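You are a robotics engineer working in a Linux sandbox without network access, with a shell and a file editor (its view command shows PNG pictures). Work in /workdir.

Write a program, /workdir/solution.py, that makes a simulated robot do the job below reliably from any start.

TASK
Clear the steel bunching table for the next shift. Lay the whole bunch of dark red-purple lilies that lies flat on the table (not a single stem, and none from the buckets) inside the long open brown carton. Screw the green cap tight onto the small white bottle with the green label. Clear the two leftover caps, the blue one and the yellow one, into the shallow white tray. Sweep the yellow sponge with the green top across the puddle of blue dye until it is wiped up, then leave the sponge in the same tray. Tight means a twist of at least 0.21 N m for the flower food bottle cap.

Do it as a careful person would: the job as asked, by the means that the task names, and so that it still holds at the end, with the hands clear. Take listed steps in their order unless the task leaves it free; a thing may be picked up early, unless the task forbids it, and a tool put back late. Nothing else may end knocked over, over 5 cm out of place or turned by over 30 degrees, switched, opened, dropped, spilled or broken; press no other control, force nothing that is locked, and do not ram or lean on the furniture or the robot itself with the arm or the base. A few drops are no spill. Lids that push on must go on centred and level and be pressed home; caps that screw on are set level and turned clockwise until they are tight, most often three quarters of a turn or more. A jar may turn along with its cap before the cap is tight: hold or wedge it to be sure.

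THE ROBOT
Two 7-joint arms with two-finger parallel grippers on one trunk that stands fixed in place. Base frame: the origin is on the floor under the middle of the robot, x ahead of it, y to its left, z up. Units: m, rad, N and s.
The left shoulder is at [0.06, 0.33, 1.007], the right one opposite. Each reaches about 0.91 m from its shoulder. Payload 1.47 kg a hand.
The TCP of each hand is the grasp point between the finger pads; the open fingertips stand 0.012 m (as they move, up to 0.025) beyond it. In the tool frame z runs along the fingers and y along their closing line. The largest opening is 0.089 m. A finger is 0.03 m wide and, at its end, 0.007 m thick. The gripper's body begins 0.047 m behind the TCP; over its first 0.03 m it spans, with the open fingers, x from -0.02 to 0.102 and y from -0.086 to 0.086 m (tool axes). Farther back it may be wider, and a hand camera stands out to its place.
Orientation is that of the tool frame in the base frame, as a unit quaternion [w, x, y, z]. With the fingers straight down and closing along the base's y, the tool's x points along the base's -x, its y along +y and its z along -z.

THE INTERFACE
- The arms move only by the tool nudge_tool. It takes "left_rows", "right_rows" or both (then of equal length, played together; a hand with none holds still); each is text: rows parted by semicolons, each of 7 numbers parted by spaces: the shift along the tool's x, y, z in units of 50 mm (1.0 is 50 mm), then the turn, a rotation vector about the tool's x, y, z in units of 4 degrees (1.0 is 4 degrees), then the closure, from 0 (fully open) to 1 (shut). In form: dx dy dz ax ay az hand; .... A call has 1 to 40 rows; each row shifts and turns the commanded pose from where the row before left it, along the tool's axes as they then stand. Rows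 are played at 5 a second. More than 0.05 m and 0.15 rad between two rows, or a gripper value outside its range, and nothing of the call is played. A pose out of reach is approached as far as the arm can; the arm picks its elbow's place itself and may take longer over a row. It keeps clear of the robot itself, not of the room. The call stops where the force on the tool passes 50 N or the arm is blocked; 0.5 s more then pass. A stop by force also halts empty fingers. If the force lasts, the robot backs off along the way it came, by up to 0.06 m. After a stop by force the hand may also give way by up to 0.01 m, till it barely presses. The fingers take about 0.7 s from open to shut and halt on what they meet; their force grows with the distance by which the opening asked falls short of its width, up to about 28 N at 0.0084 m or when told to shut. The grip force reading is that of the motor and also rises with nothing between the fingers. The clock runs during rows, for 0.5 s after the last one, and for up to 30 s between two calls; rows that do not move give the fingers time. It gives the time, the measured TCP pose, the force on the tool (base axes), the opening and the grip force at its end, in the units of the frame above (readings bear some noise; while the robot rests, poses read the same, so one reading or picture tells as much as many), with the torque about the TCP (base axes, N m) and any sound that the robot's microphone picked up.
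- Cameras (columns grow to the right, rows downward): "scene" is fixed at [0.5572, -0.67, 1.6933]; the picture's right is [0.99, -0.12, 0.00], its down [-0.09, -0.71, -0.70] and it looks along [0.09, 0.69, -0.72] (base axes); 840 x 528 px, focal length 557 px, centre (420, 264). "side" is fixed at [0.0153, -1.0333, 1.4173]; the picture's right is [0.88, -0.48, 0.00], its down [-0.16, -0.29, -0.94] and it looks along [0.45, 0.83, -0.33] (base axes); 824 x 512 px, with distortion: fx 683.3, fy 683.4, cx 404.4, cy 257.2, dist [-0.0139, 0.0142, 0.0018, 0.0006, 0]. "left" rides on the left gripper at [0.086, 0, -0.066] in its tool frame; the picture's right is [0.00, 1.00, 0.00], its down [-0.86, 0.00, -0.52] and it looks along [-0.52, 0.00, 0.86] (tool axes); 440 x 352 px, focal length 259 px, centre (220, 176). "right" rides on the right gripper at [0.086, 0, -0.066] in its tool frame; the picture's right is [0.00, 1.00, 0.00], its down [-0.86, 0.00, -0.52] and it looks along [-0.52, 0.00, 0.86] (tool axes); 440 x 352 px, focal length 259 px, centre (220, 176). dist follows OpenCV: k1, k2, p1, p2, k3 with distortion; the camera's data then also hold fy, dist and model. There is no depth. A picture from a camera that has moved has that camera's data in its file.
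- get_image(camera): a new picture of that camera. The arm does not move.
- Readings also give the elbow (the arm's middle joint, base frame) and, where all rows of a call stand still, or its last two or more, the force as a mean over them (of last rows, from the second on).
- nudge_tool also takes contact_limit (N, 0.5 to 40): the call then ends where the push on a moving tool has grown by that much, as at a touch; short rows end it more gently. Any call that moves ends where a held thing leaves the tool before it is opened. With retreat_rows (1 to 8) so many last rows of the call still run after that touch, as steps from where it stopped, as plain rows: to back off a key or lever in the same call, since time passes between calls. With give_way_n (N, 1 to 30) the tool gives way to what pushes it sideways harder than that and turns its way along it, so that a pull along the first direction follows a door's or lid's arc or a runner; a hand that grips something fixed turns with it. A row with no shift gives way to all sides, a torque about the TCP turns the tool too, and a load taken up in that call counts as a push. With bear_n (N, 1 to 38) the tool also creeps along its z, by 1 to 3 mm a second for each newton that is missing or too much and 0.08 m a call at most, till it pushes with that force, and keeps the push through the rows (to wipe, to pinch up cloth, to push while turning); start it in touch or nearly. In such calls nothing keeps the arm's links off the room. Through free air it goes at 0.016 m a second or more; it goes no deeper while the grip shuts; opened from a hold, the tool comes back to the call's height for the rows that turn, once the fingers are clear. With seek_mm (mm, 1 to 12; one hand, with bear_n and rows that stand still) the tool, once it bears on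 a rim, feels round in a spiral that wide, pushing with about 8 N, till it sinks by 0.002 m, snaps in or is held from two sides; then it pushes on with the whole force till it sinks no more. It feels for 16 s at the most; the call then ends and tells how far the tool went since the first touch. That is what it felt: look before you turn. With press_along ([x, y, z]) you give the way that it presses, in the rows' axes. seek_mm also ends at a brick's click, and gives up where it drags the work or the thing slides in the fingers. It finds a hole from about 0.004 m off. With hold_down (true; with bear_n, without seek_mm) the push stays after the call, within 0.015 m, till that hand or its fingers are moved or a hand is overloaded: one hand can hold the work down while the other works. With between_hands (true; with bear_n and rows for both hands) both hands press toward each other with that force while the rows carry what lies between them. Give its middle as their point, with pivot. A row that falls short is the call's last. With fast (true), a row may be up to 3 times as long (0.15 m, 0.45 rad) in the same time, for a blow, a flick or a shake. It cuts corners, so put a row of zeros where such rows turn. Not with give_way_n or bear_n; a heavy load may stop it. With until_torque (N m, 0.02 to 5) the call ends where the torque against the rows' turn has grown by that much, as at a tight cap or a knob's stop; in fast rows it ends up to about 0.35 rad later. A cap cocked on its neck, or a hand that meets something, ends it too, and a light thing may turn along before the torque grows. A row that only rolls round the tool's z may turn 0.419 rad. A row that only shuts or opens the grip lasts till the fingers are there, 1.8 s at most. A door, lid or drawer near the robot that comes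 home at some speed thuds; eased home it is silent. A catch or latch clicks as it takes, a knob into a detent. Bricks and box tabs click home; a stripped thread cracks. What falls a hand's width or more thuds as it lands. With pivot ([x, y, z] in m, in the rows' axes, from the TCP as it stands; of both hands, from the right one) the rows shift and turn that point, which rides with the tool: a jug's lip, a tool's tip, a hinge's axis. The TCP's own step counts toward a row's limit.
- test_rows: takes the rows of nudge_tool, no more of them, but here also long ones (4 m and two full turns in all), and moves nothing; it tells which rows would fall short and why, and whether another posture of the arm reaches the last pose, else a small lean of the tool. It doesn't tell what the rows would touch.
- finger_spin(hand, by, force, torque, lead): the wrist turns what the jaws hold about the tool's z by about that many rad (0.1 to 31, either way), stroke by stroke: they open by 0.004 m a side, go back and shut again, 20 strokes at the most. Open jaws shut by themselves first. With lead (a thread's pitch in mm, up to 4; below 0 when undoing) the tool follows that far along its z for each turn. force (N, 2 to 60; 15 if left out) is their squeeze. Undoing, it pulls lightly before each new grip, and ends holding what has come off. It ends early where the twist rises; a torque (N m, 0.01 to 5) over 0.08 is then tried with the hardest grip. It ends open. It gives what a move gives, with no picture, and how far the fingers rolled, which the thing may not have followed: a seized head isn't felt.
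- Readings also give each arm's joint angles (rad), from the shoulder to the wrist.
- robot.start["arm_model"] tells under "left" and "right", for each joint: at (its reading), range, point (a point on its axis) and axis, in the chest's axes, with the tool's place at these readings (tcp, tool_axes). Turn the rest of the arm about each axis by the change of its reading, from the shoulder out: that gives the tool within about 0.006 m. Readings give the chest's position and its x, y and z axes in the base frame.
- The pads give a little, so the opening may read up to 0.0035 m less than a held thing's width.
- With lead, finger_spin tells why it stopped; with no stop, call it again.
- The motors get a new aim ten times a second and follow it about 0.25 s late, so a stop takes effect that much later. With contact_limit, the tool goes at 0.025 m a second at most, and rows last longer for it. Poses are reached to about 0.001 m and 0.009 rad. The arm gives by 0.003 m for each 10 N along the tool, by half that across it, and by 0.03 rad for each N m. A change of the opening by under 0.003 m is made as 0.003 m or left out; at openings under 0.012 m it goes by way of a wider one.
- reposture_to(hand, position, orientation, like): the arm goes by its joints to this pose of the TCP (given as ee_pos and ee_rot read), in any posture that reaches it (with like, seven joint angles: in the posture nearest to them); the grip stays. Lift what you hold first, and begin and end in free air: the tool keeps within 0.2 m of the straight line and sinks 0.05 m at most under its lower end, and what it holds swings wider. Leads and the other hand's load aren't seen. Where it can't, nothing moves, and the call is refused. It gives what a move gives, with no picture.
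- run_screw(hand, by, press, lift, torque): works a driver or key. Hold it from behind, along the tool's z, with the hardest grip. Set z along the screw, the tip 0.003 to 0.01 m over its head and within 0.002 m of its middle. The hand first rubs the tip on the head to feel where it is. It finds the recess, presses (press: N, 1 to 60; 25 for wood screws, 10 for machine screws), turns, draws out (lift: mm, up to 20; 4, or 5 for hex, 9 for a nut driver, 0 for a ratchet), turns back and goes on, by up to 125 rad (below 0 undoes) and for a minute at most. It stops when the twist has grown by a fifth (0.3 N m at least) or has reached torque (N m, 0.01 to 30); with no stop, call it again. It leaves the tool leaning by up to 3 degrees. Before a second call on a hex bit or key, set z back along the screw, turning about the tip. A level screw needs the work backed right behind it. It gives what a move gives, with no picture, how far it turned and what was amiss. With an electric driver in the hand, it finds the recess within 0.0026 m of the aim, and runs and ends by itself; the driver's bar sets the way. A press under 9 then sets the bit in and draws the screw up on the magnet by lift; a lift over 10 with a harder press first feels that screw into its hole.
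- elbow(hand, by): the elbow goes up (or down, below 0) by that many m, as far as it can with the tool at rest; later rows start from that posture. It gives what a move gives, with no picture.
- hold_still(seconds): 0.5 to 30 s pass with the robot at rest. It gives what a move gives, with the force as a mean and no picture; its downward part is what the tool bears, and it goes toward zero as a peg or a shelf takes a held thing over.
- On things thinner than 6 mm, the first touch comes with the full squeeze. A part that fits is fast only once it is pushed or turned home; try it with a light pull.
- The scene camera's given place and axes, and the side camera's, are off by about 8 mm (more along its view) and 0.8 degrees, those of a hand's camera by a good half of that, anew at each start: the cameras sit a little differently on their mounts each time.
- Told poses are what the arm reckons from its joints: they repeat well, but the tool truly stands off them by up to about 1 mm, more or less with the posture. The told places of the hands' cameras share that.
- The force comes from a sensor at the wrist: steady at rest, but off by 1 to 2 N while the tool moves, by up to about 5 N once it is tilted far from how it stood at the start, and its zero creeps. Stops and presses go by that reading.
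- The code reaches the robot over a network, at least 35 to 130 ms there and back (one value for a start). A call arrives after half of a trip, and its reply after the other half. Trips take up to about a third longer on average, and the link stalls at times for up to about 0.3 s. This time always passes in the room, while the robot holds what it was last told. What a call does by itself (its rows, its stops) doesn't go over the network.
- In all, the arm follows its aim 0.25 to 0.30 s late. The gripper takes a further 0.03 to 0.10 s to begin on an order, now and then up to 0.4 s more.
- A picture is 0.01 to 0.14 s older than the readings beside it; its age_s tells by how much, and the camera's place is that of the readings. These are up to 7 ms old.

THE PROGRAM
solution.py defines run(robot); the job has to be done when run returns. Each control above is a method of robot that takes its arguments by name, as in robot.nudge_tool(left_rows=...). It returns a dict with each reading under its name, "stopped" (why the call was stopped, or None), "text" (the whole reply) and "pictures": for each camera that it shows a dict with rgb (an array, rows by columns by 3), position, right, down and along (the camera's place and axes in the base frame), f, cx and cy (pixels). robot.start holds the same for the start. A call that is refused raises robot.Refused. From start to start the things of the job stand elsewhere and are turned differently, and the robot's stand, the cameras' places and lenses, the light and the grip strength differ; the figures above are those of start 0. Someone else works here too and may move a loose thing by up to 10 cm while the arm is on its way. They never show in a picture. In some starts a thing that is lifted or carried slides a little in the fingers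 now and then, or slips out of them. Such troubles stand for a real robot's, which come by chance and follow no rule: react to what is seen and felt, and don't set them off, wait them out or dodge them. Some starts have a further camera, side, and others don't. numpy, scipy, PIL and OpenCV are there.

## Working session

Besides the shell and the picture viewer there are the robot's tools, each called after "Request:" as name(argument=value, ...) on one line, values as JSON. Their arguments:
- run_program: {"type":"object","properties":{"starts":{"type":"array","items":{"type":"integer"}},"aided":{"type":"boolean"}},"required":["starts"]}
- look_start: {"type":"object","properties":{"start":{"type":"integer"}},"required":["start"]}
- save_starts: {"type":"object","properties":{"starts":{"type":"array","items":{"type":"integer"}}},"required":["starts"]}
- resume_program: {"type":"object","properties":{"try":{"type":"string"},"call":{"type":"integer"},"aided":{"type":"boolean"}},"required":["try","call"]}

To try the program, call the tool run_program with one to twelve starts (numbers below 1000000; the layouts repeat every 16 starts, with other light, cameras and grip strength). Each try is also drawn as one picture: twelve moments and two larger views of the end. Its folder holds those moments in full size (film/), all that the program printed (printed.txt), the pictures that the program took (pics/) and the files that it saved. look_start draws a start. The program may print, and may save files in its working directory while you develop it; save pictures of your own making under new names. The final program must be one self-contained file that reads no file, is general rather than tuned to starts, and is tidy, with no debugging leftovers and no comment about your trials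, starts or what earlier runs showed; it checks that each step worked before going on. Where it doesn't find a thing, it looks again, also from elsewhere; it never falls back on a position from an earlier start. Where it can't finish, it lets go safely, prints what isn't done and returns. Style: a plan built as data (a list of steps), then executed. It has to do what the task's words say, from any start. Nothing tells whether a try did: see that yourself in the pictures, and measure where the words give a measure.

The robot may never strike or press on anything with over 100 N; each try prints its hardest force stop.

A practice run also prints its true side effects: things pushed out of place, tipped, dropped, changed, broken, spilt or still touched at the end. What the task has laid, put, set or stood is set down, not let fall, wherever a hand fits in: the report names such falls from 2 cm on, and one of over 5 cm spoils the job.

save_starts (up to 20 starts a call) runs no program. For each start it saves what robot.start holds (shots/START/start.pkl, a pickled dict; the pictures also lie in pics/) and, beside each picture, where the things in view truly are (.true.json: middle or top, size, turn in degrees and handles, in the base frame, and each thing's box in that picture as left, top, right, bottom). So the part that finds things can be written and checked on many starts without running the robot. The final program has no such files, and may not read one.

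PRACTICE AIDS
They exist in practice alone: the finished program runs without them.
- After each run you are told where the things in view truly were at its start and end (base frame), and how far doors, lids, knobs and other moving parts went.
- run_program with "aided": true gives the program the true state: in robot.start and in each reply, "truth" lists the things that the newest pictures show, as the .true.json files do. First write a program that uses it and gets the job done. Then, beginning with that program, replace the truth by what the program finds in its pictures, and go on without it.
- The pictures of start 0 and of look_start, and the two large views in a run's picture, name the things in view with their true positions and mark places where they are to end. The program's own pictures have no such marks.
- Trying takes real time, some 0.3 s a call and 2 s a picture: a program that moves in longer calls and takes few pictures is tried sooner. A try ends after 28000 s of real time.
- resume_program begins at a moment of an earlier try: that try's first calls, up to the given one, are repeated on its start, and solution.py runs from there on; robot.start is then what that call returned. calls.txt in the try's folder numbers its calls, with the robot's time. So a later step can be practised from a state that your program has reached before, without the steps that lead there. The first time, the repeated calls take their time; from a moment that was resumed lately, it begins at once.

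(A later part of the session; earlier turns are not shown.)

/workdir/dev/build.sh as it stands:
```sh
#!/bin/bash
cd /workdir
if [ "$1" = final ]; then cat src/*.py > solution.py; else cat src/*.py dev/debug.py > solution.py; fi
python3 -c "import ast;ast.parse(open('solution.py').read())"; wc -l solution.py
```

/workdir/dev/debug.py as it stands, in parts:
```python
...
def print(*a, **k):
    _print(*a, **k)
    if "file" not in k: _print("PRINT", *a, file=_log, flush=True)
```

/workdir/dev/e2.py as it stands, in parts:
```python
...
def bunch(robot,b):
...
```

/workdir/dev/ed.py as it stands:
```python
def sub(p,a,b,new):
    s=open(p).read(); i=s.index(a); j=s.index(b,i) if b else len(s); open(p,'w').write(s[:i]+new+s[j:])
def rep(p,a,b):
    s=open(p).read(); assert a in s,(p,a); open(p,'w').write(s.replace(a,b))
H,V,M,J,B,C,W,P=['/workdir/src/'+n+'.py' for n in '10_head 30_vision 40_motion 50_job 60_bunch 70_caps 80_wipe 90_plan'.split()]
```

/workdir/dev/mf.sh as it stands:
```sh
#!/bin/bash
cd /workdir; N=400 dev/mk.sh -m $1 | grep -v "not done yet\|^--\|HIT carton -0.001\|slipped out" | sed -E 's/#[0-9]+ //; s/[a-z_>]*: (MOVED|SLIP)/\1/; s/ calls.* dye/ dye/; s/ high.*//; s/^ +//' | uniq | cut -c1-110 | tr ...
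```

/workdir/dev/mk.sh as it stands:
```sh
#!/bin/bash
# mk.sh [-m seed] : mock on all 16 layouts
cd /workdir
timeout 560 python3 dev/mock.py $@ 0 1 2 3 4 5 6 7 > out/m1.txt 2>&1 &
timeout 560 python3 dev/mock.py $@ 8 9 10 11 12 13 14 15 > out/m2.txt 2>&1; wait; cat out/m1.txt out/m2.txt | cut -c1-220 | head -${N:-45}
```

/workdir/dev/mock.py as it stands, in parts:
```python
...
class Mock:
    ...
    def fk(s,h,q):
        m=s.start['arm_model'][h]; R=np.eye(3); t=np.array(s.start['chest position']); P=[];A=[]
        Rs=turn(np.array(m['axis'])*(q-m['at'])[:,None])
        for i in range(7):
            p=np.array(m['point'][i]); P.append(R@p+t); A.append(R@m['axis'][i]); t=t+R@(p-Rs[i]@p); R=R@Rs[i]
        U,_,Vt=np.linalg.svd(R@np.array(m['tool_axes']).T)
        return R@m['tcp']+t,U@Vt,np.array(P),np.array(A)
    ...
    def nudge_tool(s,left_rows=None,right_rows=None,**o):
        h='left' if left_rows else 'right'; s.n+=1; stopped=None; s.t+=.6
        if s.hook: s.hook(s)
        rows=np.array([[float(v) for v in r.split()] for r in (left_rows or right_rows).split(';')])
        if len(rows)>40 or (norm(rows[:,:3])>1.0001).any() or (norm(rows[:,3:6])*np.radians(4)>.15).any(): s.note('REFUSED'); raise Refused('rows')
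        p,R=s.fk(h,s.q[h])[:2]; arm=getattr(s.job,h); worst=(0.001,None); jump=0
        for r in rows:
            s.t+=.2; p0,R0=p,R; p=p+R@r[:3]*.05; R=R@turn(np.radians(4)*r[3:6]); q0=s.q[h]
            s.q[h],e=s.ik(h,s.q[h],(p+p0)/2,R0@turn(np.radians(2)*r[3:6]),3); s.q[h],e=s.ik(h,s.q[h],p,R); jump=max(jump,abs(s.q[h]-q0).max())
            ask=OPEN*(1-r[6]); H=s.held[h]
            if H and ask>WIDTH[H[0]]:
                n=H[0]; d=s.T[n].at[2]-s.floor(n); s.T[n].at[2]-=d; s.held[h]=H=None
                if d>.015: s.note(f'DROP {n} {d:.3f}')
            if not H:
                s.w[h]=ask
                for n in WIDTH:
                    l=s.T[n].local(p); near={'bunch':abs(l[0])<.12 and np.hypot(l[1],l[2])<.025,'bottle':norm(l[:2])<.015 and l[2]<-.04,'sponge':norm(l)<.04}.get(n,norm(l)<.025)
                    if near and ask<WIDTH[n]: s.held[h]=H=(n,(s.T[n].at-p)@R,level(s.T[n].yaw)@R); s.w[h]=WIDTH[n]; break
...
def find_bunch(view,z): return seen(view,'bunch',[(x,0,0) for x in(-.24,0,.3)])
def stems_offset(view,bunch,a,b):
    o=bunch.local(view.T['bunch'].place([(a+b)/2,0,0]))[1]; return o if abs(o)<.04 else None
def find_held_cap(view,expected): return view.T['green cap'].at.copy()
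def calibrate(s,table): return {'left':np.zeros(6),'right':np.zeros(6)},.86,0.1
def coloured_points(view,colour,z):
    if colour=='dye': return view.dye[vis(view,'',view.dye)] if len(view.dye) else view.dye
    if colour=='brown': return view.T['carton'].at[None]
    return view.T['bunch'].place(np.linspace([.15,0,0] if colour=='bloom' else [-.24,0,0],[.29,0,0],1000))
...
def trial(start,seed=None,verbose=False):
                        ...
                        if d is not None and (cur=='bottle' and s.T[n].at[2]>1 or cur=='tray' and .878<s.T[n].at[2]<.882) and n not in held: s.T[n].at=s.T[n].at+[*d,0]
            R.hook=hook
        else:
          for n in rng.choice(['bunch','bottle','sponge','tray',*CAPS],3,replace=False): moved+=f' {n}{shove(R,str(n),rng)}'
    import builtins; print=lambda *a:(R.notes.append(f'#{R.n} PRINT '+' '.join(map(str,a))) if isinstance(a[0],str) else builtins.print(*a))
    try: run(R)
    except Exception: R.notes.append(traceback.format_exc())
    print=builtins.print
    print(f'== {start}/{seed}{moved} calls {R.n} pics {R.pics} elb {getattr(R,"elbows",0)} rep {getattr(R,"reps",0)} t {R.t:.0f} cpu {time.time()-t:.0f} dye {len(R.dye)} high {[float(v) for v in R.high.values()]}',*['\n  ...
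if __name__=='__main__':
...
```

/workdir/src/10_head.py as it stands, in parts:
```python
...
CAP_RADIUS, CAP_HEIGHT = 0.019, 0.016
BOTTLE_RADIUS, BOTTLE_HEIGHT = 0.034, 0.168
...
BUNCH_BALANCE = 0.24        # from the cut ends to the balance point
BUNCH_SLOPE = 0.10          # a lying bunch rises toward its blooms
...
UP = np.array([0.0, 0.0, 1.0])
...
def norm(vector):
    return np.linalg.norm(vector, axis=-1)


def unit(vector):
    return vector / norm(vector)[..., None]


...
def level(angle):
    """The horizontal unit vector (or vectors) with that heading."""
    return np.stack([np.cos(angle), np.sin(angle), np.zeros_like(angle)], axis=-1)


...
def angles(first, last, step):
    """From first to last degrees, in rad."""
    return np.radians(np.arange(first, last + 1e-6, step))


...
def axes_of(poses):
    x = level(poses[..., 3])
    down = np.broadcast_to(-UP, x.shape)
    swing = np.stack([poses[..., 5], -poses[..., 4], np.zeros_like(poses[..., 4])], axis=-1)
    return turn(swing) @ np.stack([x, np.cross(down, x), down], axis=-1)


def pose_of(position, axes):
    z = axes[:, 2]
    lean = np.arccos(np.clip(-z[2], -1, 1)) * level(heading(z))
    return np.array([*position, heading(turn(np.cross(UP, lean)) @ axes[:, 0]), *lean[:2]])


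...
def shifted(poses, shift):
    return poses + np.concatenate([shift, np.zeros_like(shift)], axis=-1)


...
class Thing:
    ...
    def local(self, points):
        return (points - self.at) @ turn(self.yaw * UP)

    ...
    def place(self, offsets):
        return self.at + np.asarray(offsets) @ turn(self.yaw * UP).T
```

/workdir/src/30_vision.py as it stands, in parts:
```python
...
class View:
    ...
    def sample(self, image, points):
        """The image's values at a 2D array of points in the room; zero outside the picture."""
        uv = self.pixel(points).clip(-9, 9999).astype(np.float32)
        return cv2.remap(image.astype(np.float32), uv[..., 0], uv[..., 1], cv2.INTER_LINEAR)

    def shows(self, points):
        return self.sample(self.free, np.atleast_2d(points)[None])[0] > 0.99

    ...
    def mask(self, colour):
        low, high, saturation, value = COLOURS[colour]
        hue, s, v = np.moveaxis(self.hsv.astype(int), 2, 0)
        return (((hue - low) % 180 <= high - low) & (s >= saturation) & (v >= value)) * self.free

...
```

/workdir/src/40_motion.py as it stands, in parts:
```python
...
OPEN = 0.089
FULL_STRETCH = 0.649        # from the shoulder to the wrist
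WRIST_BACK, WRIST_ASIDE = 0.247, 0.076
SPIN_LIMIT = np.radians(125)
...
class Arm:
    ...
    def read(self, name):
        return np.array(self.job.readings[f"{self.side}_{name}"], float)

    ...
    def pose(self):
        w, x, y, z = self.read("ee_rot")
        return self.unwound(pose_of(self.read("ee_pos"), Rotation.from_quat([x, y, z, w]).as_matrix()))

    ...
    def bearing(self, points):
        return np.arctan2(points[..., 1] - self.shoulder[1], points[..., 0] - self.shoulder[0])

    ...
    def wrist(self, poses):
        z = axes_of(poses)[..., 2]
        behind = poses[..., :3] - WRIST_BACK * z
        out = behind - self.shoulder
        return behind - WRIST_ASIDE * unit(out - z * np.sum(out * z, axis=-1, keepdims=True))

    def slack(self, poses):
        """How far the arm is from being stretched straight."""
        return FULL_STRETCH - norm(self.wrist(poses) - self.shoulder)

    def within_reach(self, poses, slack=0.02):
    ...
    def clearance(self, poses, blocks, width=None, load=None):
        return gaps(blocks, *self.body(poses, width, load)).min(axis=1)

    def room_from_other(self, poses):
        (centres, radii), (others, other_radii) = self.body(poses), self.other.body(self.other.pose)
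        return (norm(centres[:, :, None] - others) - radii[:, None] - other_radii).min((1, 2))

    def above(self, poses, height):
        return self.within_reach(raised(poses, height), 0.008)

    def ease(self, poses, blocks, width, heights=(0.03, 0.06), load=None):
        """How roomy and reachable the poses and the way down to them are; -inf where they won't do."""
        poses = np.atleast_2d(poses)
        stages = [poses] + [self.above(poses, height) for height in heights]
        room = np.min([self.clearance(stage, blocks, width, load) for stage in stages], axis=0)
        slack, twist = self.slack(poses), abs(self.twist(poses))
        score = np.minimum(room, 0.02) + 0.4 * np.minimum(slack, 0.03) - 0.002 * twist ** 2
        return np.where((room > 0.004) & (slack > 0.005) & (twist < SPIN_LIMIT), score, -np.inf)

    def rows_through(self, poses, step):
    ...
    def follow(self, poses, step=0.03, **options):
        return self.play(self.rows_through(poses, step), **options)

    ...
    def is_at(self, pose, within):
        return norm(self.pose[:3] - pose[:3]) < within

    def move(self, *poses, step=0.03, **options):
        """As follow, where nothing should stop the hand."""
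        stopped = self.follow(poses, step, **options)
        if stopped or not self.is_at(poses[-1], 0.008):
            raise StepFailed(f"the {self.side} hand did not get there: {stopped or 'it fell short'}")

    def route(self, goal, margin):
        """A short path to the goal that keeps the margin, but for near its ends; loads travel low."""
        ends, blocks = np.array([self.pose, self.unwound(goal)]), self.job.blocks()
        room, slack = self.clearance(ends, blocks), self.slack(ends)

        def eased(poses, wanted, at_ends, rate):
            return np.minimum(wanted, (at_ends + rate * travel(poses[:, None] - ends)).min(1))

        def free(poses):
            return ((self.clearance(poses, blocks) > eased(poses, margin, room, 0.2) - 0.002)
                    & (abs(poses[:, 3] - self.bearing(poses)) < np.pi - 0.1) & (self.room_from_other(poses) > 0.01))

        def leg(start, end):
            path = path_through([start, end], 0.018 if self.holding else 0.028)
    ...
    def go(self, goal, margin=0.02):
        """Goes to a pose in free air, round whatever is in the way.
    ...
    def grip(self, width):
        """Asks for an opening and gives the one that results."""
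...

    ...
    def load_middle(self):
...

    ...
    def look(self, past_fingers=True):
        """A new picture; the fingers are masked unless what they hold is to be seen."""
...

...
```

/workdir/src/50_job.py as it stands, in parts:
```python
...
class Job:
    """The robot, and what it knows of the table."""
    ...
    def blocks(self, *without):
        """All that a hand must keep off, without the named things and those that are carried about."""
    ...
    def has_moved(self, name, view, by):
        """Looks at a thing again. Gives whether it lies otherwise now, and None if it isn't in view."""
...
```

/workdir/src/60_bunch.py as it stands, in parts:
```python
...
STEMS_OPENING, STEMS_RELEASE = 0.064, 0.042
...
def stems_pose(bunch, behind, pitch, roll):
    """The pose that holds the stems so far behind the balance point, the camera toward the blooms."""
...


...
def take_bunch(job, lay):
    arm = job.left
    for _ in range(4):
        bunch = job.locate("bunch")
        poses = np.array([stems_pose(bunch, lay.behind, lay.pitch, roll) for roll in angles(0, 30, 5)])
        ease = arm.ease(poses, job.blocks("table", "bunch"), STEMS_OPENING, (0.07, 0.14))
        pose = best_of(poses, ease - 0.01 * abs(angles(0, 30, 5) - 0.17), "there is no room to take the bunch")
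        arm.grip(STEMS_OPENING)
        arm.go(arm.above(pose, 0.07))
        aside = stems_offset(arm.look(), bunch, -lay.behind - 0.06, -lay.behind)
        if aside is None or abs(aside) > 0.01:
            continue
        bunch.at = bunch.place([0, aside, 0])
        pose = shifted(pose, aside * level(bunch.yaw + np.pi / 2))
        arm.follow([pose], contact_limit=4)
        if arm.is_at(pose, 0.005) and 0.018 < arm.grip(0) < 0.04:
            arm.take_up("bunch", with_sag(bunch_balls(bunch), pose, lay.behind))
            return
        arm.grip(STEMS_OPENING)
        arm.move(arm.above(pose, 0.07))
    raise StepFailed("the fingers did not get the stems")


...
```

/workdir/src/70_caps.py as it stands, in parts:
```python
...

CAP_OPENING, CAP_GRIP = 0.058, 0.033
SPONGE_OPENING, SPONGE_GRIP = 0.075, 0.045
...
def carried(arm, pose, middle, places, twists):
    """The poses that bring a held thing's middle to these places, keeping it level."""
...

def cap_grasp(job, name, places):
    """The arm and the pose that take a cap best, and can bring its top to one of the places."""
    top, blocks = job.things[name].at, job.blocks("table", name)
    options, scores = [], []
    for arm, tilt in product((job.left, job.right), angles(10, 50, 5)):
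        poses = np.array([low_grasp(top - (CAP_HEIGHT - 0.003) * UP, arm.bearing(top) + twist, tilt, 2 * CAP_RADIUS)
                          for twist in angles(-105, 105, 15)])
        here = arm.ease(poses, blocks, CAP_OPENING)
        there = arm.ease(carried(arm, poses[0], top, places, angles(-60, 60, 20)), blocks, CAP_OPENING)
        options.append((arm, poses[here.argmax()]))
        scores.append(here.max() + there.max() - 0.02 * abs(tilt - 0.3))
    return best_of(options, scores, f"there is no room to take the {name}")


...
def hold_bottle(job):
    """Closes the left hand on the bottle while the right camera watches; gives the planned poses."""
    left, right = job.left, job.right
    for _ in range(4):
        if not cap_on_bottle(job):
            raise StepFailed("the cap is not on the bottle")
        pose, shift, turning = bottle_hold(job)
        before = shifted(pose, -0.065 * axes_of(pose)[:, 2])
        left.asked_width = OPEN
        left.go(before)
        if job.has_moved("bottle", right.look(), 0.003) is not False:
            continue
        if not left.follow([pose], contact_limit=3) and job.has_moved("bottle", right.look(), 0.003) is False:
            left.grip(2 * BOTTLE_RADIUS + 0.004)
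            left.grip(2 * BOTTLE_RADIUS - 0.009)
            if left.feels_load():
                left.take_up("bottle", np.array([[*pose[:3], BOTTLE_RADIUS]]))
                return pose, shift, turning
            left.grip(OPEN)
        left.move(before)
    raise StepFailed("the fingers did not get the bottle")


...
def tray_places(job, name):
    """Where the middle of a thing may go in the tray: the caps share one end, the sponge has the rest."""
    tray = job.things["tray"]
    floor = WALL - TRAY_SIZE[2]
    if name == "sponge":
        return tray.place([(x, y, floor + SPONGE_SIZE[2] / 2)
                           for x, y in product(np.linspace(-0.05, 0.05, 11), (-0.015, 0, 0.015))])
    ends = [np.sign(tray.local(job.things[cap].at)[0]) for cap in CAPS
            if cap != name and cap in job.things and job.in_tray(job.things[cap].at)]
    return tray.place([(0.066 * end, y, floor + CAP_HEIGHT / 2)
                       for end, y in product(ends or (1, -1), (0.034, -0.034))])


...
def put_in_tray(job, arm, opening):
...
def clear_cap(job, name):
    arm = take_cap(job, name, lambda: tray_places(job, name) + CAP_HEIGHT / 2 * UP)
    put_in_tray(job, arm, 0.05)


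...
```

```bash
cd /workdir && cat > dev/t11.py <<'E'
exec(open('/workdir/dev/mock.py').read().split("if __name__")[0])
R_=R=Mock(0); job=Job(R); arm=job.left
p,Rm,P,A=R.fk('left',np.array([0,.4,0,1.8,0,.3,0])); print(P-P[0],A,norm(P[3]-P[0]),norm(P[5]-P[3]))
def bend(self,poses):
    out=self.wrist(poses)-self.shoulder; span=norm(out); z=axes_of(poses)[...,2]
    forearm=np.arcsin(out[...,2]/span)-np.arccos(np.clip((span**2+0.35**2-0.3**2)/(2*span*0.35),-1,1))
    return forearm-np.arctan2(z[...,2],np.sum(z*unit(out*(1,1,0)),-1))
for q in([0,.4,0,1.8,0,.3,0],[0,.4,0,2,0,-.1,0],[0,.9,0,1.1,0,.5,0],[0,1.2,0,.4,0,.9,0],[0,-.8,0,2.2,0,1.1,0],[0,.1,0,2.4,0,0,0]):
    p,Rm,P,A=R.fk('left',np.array(q,float)); po=pose_of(p,Rm); print(q,po,bend(arm,po).round(2))
E
python3 dev/t11.py; python3 dev/mock.py -v -m 100 12 | awk '$1>=62 && $1<=125' | cut -c1-150 | head -24
```

```text
[[ 0.     0.     0.   ]
 [-0.     0.     0.   ]
 [ 0.114  0.     0.27 ]
 [ 0.162 -0.     0.249]
 [ 0.485  0.     0.11 ]
 [ 0.485  0.     0.11 ]
 [ 0.604  0.     0.078]] [[ 0.     0.    -1.   ]
 [-0.     1.     0.   ]
 [-0.389 -0.    -0.921]
 [-0.     1.     0.   ]
 [-0.808 -0.     0.589]
 [-0.     1.     0.   ]
 [-0.598 -0.     0.801]] 0.29763474802116463 0.35116918999251623
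[0, 0.4, 0, 1.8, 0, 0.3, 0] [ 0.754  0.33   0.965 -0.     0.641  0.   ] 0.52
[0, 0.4, 0, 2, 0, -0.1, 0] [ 0.746  0.33   0.948 -0.     0.841  0.   ] 0.12
[0, 0.9, 0, 1.1, 0, 0.5, 0] [ 0.874  0.33   0.924 -0.     0.641  0.   ] 0.72
[0, 1.2, 0, 0.4, 0, 0.9, 0] [ 0.905  0.33   0.979 -0.     0.641  0.   ] 1.06
[0, -0.8, 0, 2.2, 0, 1.1, 0] [0.419 0.33  1.231 0.    0.641 0.   ] 1.32
[0, 0.1, 0, 2.4, 0, 0, 0] [ 0.617  0.33   0.913 -0.     0.641  0.   ] 0.21
65 survey>look_from>go>move right 8 [0.625 0.039 1.086 1.347 0.137 0.245] [ 0.5  0.6  0.   1.   0.1  1.3 -0.8] 
67 survey>look_from>go>move right 8 [0.614 0.053 1.091 0.605 0.172 0.119] [ 0.7  0.6 -0.1  0.9  0.1  1.4 -0. ] 
70 survey>look_from>go>move right 8 [ 0.604  0.069  1.086 -0.136  0.277  0.042] [ 0.8  0.6 -0.2  1.   0.   1.3  0.8] 
72 survey>look_from>go>move right 8 [ 0.595  0.085  1.081 -0.878  0.382 -0.036] [ 1.   0.6 -0.4  1.1 -0.1  1.2  1.6] 
75 survey>look_from>go>move right 11 [ 0.7   -0.15   1.2   -0.     0.733  0.   ] [ 0.7  0.2 -0.4  1.5 -0.2  0.8  0.4] 
78 survey>look_from>go>move right 7 [ 0.52  -0.12   1.22  -0.     0.663  0.   ] [ 0.9 -0.3 -0.3  1.9 -0.5  1.1  0.7] 
81 look_from>park>go>move right 13 [ 0.4   -0.45   1.217 -0.     0.663  0.   ] [ 0.7 -1.1 -0.5  2.2 -0.6  1.3  0.2] 
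84 locate>look_from>go>move left 3 [ 0.44   0.411  1.22  -0.     0.663  0.   ] [-0.5 -0.7  0.1  2.2  0.3  1.1 -0.4] 
86 carry_out>attempt>lay_bunch>take_bunch>grip left 2 [ 0.44   0.411  1.22  -0.     0.663 -0.   ] [-0.5 -0.7  0.1  2.2  0.3  1.1 -0.4] 
88 lay_bunch>take_bunch>go>move left 10 [ 0.493  0.44   1.097 -0.776  0.424 -0.183] [-0.2 -0.4 -0.1  2.2  0.3  1.  -1.3] 
90 lay_bunch>take_bunch>go>move left 10 [ 0.546  0.469  0.974 -1.551  0.185 -0.366] [-0.2  0.1 -0.3  1.9  0.5  1.1 -2.2] 
92 carry_out>attempt>lay_bunch>take_bunch left 3 [ 0.542  0.469  0.904 -1.551  0.185 -0.366] [-0.2  0.2 -0.3  2.1  0.6  1.  -2.3] 
93 carry_out>attempt>lay_bunch>take_bunch>grip left 2 [ 0.542  0.469  0.904 -1.551  0.185 -0.366] [-0.2  0.2 -0.3  2.1  0.6  1.  -2.3] 
94 carry_out>attempt>lay_bunch>move left 6 [ 0.542  0.469  0.956 -1.551  0.185 -0.366] [-0.2  0.1 -0.3  2.   0.5  1.1 -2.2] 
96 attempt>lay_bunch>go>move left 14 [ 0.523  0.285  1.063 -1.479  0.503 -0.558] [-0.1 -0.4 -0.1  2.3  0.8  0.8 -2. ] 
98 attempt>lay_bunch>go>move left 14 [ 0.693  0.103  1.071 -1.513  0.397 -0.448] [ 0.1  0.3  0.1  1.6  0.4  0.8 -1.4] 
100 attempt>lay_bunch>go>move left 13 [ 0.832  0.049  1.059 -1.793  0.543 -0.473] [ 0.2  0.9  0.2  0.7  0.2  0.9 -1.6] 
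101 attempt>lay_bunch>lower_bunch>move left 4 [ 0.851  0.043  0.977 -1.793  0.543 -0.473] [ 0.2  1.1  0.2  0.7  0.2  0.7 -1.6] 
102 attempt>lay_bunch>lower_bunch>lower left 3 [ 0.86   0.041  0.912 -1.793  0.543 -0.473] [ 0.2  1.2  0.2  0.7  0.2  0.6 -1.7] 
103 attempt>lay_bunch>lower_bunch>lower left 10 [ 0.86   0.041  0.905 -1.793  0.543 -0.473] [ 0.2  1.2  0.2  0.7  0.2  0.6 -1.7] touch
104 carry_out>attempt>lay_bunch>let_go>grip left 2 [ 0.86   0.041  0.905 -1.793  0.543 -0.473] [ 0.2  1.2  0.2  0.7  0.2  0.6 -1.7] 
105 carry_out>attempt>lay_bunch>move left 10 [ 0.84   0.058  1.035 -1.793  0.543 -0.473] [ 0.2  0.9  0.2  0.7  0.2  0.8 -1.6] 
106 run>carry_out>attempt>lay_bunch>grip left 2 [ 0.84   0.058  1.035 -1.793  0.543 -0.473] [ 0.2  0.9  0.2  0.7  0.2  0.8 -1.6] 
108 see_carton>look_from>go>move left 11 [ 0.767  0.054  1.121 -0.854  0.643 -0.225] [ 0.5  0.5 -0.2  1.2  0.1  0.8 -0.5] 
```

```bash
cd /workdir && cat > /tmp/e8.py <<'E'
exec(open('/workdir/dev/ed.py').read())
rep(M,'''FULL_STRETCH = 0.649        # from the shoulder to the wrist
''','''UPPER_ARM, FOREARM = 0.298, 0.351
''')
rep(M,'''        return FULL_STRETCH - norm(self.wrist(poses) - self.shoulder)
''','''        return UPPER_ARM + FOREARM - norm(self.wrist(poses) - self.shoulder)

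    def wrist_bend(self, poses):
        """How far the hand points down from the forearm's axis; at zero the wrist's joints flip over."""
        out, z = self.wrist(poses) - self.shoulder, axes_of(poses)[..., 2]
        span = norm(out)
        fold = np.arccos(np.clip((span ** 2 + FOREARM ** 2 - UPPER_ARM ** 2) / (2 * span * FOREARM), -1, 1))
        forearm_pitch = np.arcsin(out[..., 2] / span) - fold - FOREARM_CRANK
        return forearm_pitch - np.arctan2(z[..., 2], np.sum(z * unit(out * (1, 1, 0)), axis=-1))
''')
rep(M,'''WRIST_BACK, WRIST_ASIDE''' + ' =','''FOREARM_CRANK = 0.22        # rad between the forearm's axis and the line from elbow to wrist
WRIST_BACK, WRIST_ASIDE =''')
rep(M,'''- 0.002 * twist ** 2
''','''- 0.002 * twist ** 2
        score += 0.04 * np.minimum(self.wrist_bend(poses) - 0.2, 0)
''')
rep(M,'''        room, slack = self.clearance(ends, blocks), self.slack(ends)
''','''        room, slack = self.clearance(ends, blocks), self.slack(ends)
        least_bend = min(0.15, *self.wrist_bend(ends)) - 0.1
''')
rep(M,'''                    & (abs(poses[:, 3] - self.bearing(poses)) < np.pi - 0.1) & (self.room_from_other(poses) > 0.01))''','''                    & (abs(poses[:, 3] - self.bearing(poses)) < np.pi - 0.1)
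                    & (self.wrist_bend(poses) > least_bend) & (self.room_from_other(poses) > 0.01))''')
# bunch: check the cut ends as well
sub(V,'def stems_offset(','def coloured_points','''def stems_offset(view, bunch):
    """How far the bare stems lie from where they are expected, along and across them."""
    along, across = np.meshgrid(np.arange(-BUNCH_BALANCE - 0.05, -0.02, 0.002), np.linspace(-0.04, 0.04, 81))
    points = bunch.place(np.dstack([along, across, BUNCH_SLOPE * along]))
    middles, tops = (view.sample(view.mask("stem"), points + height * UP) > 0.5 for height in (0, 0.01))
    middles &= along > -0.13
    if min(middles.sum(), tops.sum()) < 300 or across[middles].std() > 0.014:
        return None
    return np.percentile(along[tops], 0.3) + BUNCH_BALANCE, np.median(across[middles])


''')
sub(B,'''        arm.grip(STEMS_OPENING)
        arm.go(arm.above(pose, 0.07))''','''        if arm.is_at(pose, 0.005)''','''        arm.asked_width = STEMS_OPENING
        arm.go(arm.above(stems_pose(bunch, max(lay.behind, 0.04), 0.0, 0.17), 0.1))
        offset = stems_offset(arm.look(), bunch)
        if offset is None or np.any(np.abs(offset) > (0.02, 0.01)):
            continue
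        aside = offset[1] * level(bunch.yaw + np.pi / 2)
        bunch.at, pose = bunch.at + aside, shifted(pose, aside)
        arm.move(arm.above(pose, 0.06))
        arm.follow([pose], contact_limit=4)
''')
# cap: straight up first; bottle: look again from a hover
rep(C,'''    for _ in range(4):
        over = job.things["bottle"].at''','''    arm.go(arm.above(arm.taken_at, BOTTLE_HEIGHT + 0.02))
    for _ in range(4):
        over = job.things["bottle"].at''')
sub(C,'''        left.asked_width = OPEN
''','''            left.grip(2 * BOTTLE_RADIUS + 0.004)''','''        left.asked_width = OPEN
        left.go(left.above(before, 0.08))
        if not stands_still():
            continue
        left.go(before)
        if not stands_still():
            continue
        if not left.follow([pose], contact_limit=3) and stands_still():
''')
rep(C,'''    left, right = job.left, job.right
    for _ in range(4):''','''    left = job.left

    def stands_still():
        return job.has_moved("bottle", job.right.look(), 0.003) is False

    for _ in range(4):''')
K='/workdir/dev/mock.py'
sub(K,'def stems_offset(','def find_held_cap','''def stems_offset(view,bunch):
    o=bunch.local(view.T['bunch'].at); assert view.shows(bunch.place([-.28,0,-.015]))[0]; return o[:2] if abs(o[1])<.03 else None
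''')
rep(K,"            ask=OPEN*(1-r[6])","            s.qmax=np.maximum(getattr(s,'qmax',0),abs(s.q[h])[[0,4]]*bool(s.held[h] and s.held[h][0]!='bottle'))\n            ask=OPEN*(1-r[6])")
rep(K,"dye {len(R.dye)} high","qmax {R.qmax.round(1)} dye {len(R.dye)} high")
E
python3 /tmp/e8.py; dev/build.sh; dev/mk.sh | sed -E 's/ calls.* rep/ rep/'
```

```text
1757 solution.py
== 0/None rep 0 t 353 cpu 11 qmax [0.7 1.3] dye 0 high [0.18, 0.19, 0.0, 0.06, 0.07, 0.05]
== 1/None rep 0 t 339 cpu 8 qmax [0.7 0.5] dye 0 high [0.17, 0.19, 0.0, 0.07, 0.05, 0.05]
== 2/None rep 0 t 385 cpu 12 qmax [0.8 1. ] dye 0 high [0.18, 0.19, 0.0, 0.07, 0.08, 0.05]
== 3/None rep 0 t 348 cpu 8 qmax [0.5 0.8] dye 0 high [0.18, 0.19, 0.0, 0.07, 0.08, 0.05]
== 4/None rep 0 t 406 cpu 13 qmax [0.9 1.2] dye 0 high [0.18, 0.19, 0.01, 0.07, 0.06, 0.05]
== 5/None rep 0 t 348 cpu 10 qmax [0.7 0.7] dye 0 high [0.18, 0.19, 0.0, 0.05, 0.06, 0.05]
== 6/None rep 0 t 349 cpu 14 qmax [1.4 1.4] dye 0 high [0.17, 0.19, 0.0, 0.06, 0.06, 0.05]
== 7/None rep 0 t 358 cpu 9 qmax [1.3 1.4] dye 0 high [0.17, 0.19, 0.0, 0.05, 0.06, 0.05]
== 8/None rep 0 t 349 cpu 8 qmax [0.6 0.7] dye 0 high [0.18, 0.19, 0.01, 0.05, 0.08, 0.05]
== 9/None rep 0 t 346 cpu 10 qmax [0.9 0.8] dye 0 high [0.18, 0.19, 0.0, 0.05, 0.05, 0.05]
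== 10/None rep 0 t 355 cpu 10 qmax [1.3 1.1] dye 0 high [0.18, 0.19, 0.0, 0.06, 0.06, 0.05]
== 11/None rep 0 t 386 cpu 9 qmax [0.5 0.5] dye 0 high [0.23, 0.19, 0.01, 0.05, 0.05, 0.06] 
    #122 lay_bunch>lower_bunch>lower: HIT carton -0.001
== 12/None rep 0 t 474 cpu 12 qmax [0.9 1.7] dye 0 high [0.17, 0.19, 0.0, 0.07, 0.03, 0.06] 
    #253 PRINT To put the yellow cap in the tray: the tray has no room for the yellow cap 
    #275 PRINT To put the yellow cap in the tray: not done yet 
    #290 PRINT To put the yellow cap in the tray: the tray has no room for the yellow cap 
    #313 PRINT To put the yellow cap in the tray: not done yet 
    #328 PRINT To put the yellow cap in the tray: the tray has no room for the yellow cap 
    #349 PRINT To put the yellow cap in the tray: not done yet 
    #364 PRINT To put the yellow cap in the tray: the tray has no room for the yellow cap 
    #386 PRINT To put the yellow cap in the tray: not done yet 
    #443 PRINT Not done: put the yellow cap in the tray
== 13/None rep 0 t 357 cpu 9 qmax [1.5 1.3] dye 0 high [0.18, 0.19, 0.0, 0.06, 0.06, 0.06]
== 14/None rep 0 t 349 cpu 10 qmax [0.8 1.1] dye 0 high [0.18, 0.19, 0.0, 0.07, 0.05, 0.05]
== 15/None rep 0 t 384 cpu 11 qmax [0.6 1.1] dye 0 high [0.18, 0.19, 0.01, 0.06, 0.05, 0.05]
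```

```bash
cd /workdir && cat > dev/mock_extra.py <<'E'
_b=bring_over_tray
def bring_over_tray(job,arm,opening):
    import builtins
    pl=tray_places(job,arm.holding)
    if arm.holding!='sponge':
      for p in pl:
        poses=carried(arm,arm.pose,arm.load_middle(),[p],angles(-90,90,10)); bl=job.blocks('table')
        builtins.print(arm.side,arm.holding,np.degrees(norm(arm.pose[4:])).round(),p,'\n slack',(1000*arm.slack(poses)).round(1)[5:14],'\n room',(1000*np.min([arm.clearance(s,bl,opening) for s in(poses,arm.above(poses,.03),arm.above(poses,.06))],0)).round(1)[5:14])
    return _b(job,arm,opening)
E
python3 dev/mock.py 12 | head -18; rm dev/mock_extra.py
```

```text
right blue cap 40.0 [ 0.631 -0.338  0.872] 
 slack [259.6 278.  291.3 299.2 301.9 299.3 291.3 278.  259.7] 
 room [ 5.4  4.4  4.4  4.5  0.7 -1.7 -2.7 -2.8 -2.8]
right blue cap 40.0 [ 0.563 -0.336  0.872] 
 slack [325.1 344.4 358.4 366.8 369.6 366.8 358.5 344.5 325.2] 
 room [-1.8 -0.2  2.7  4.5  0.7 -1.7 -2.7 -2.8 -2.8]
right blue cap 40.0 [ 0.633 -0.206  0.872] 
 slack [244.5 262.7 275.9 283.7 286.4 283.8 275.9 262.8 244.5] 
 room [-2.9 -2.5 -1.1  1.8  4.7  4.2  4.6  5.9  7. ]
right blue cap 40.0 [ 0.565 -0.204  0.872] 
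 slack [308.2 327.3 341.1 349.3 352.1 349.4 341.1 327.3 308.3] 
 room [-2.8 -2.4 -0.8  2.4  4.5  1.  -1.3 -2.3 -2.5]
right yellow cap 50.0 [ 0.631 -0.338  0.872] 
 slack [279.4 300.8 315.4 323.5 326.  323.5 315.4 300.7 279.4] 
 room [-16. -16. -16. -16. -16. -16. -16. -16. -16.]
right yellow cap 50.0 [ 0.563 -0.336  0.872] 
 slack [344.8 367.4 382.9 391.3 393.9 391.3 382.9 367.3 344.8] 
 room [-6.2 -4.4 -1.1  2.2 -1.  -4.7 -6.6 -6.6 -6.6]
```

```bash
cd /workdir && cat > /tmp/e9.py <<'E'
exec(open('/workdir/dev/ed.py').read())
sub(M,'        score = np.minimum(room, 0.02)','        return np.where((room','''        score = (np.minimum(room, 0.02) + 2 * np.minimum(room, 0.008) + 0.4 * np.minimum(slack, 0.03)
                 + 0.03 * np.minimum(self.wrist_bend(poses), 0.2) - 0.002 * twist ** 2)
''')
rep(C,'CAP_OPENING, CAP_GRIP = 0.058, 0.033','CAP_OPENING, CAP_GRIP, CAP_RELEASE = 0.058, 0.033, 0.05')
rep(C,'places, angles(-60, 60, 20)), blocks, CAP_OPENING)','places, angles(-80, 80, 20)), blocks, CAP_RELEASE)')
rep(C,'put_in_tray(job, arm, 0.05)','put_in_tray(job, arm, CAP_RELEASE)')
rep(C,'''    return tray.place([(0.066 * end, y, floor + CAP_HEIGHT / 2)
                       for end, y in product(ends or (1, -1), (0.034, -0.034))])''','''    return tray.place([(x * end, y, floor + CAP_HEIGHT / 2)
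                       for end, x, y in product(ends or (1, -1), (0.052, 0.068), (0.042, 0.027, -0.027, -0.042))])''')
E
python3 /tmp/e9.py; dev/build.sh; dev/mk.sh | sed -E 's/ calls.* rep/ rep/'; dev/mf.sh 3 | grep '|.'
```

```text
1757 solution.py
== 0/None rep 0 t 357 cpu 9 qmax [0.7 1.1] dye 0 high [0.18, 0.19, 0.0, 0.05, 0.07, 0.06]
== 1/None rep 0 t 355 cpu 9 qmax [1.  0.9] dye 0 high [0.17, 0.19, 0.0, 0.07, 0.05, 0.05]
== 2/None rep 0 t 392 cpu 12 qmax [1.  1.1] dye 0 high [0.18, 0.19, 0.0, 0.06, 0.06, 0.05]
== 3/None rep 0 t 366 cpu 9 qmax [0.7 0.8] dye 0 high [0.18, 0.19, 0.0, 0.05, 0.06, 0.05]
== 4/None rep 0 t 388 cpu 9 qmax [0.9 1.1] dye 0 high [0.18, 0.19, 0.01, 0.06, 0.05, 0.05]
== 5/None rep 0 t 367 cpu 11 qmax [0.8 0.8] dye 0 high [0.18, 0.19, 0.0, 0.05, 0.05, 0.05]
== 6/None rep 0 t 361 cpu 21 qmax [0.9 0.9] dye 0 high [0.17, 0.19, 0.0, 0.07, 0.14, 0.06]
== 7/None rep 0 t 359 cpu 10 qmax [0.7 1.2] dye 0 high [0.17, 0.19, 0.0, 0.07, 0.06, 0.05]
== 8/None rep 0 t 361 cpu 9 qmax [0.9 0.5] dye 0 high [0.18, 0.19, 0.01, 0.06, 0.05, 0.05]
== 9/None rep 0 t 370 cpu 12 qmax [1.2 0.9] dye 0 high [0.18, 0.19, 0.0, 0.05, 0.05, 0.05]
== 10/None rep 0 t 354 cpu 9 qmax [0.6 0.6] dye 0 high [0.18, 0.19, 0.0, 0.06, 0.06, 0.07]
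== 11/None rep 0 t 401 cpu 10 qmax [0.6 0.6] dye 0 high [0.23, 0.19, 0.01, 0.05, 0.05, 0.05] 
    #122 lay_bunch>lower_bunch>lower: HIT carton -0.001
== 12/None rep 0 t 359 cpu 12 qmax [1.3 1.5] dye 0 high [0.17, 0.19, 0.0, 0.05, 0.05, 0.05]
== 13/None rep 0 t 371 cpu 13 qmax [0.7 0.9] dye 0 high [0.18, 0.19, 0.0, 0.06, 0.06, 0.05]
== 14/None rep 0 t 364 cpu 12 qmax [1. 1.] dye 0 high [0.18, 0.19, 0.0, 0.08, 0.05, 0.06]
== 15/None rep 0 t 394 cpu 10 qmax [1.2 0.7] dye 0 high [0.18, 0.19, 0.01, 0.06, 0.05, 0.05]
== 2/3 blue cap[0.017 0.071] green cap[-0.04   0.015] yellow cap[0.016 0.092] dye 0|lay_bunch>move: HIT carton -0.002
== 4/3 tray[0.007 0.077] blue cap[-0.012  0.04 ] yellow cap[-0.001  0.064] dye 256|PRINT To screw the green cap tight: there is no room to hold the bottle |PRINT Not done: screw the green cap tight; put the blue cap in the tray; put the yellow cap in the tray; wipe 
```

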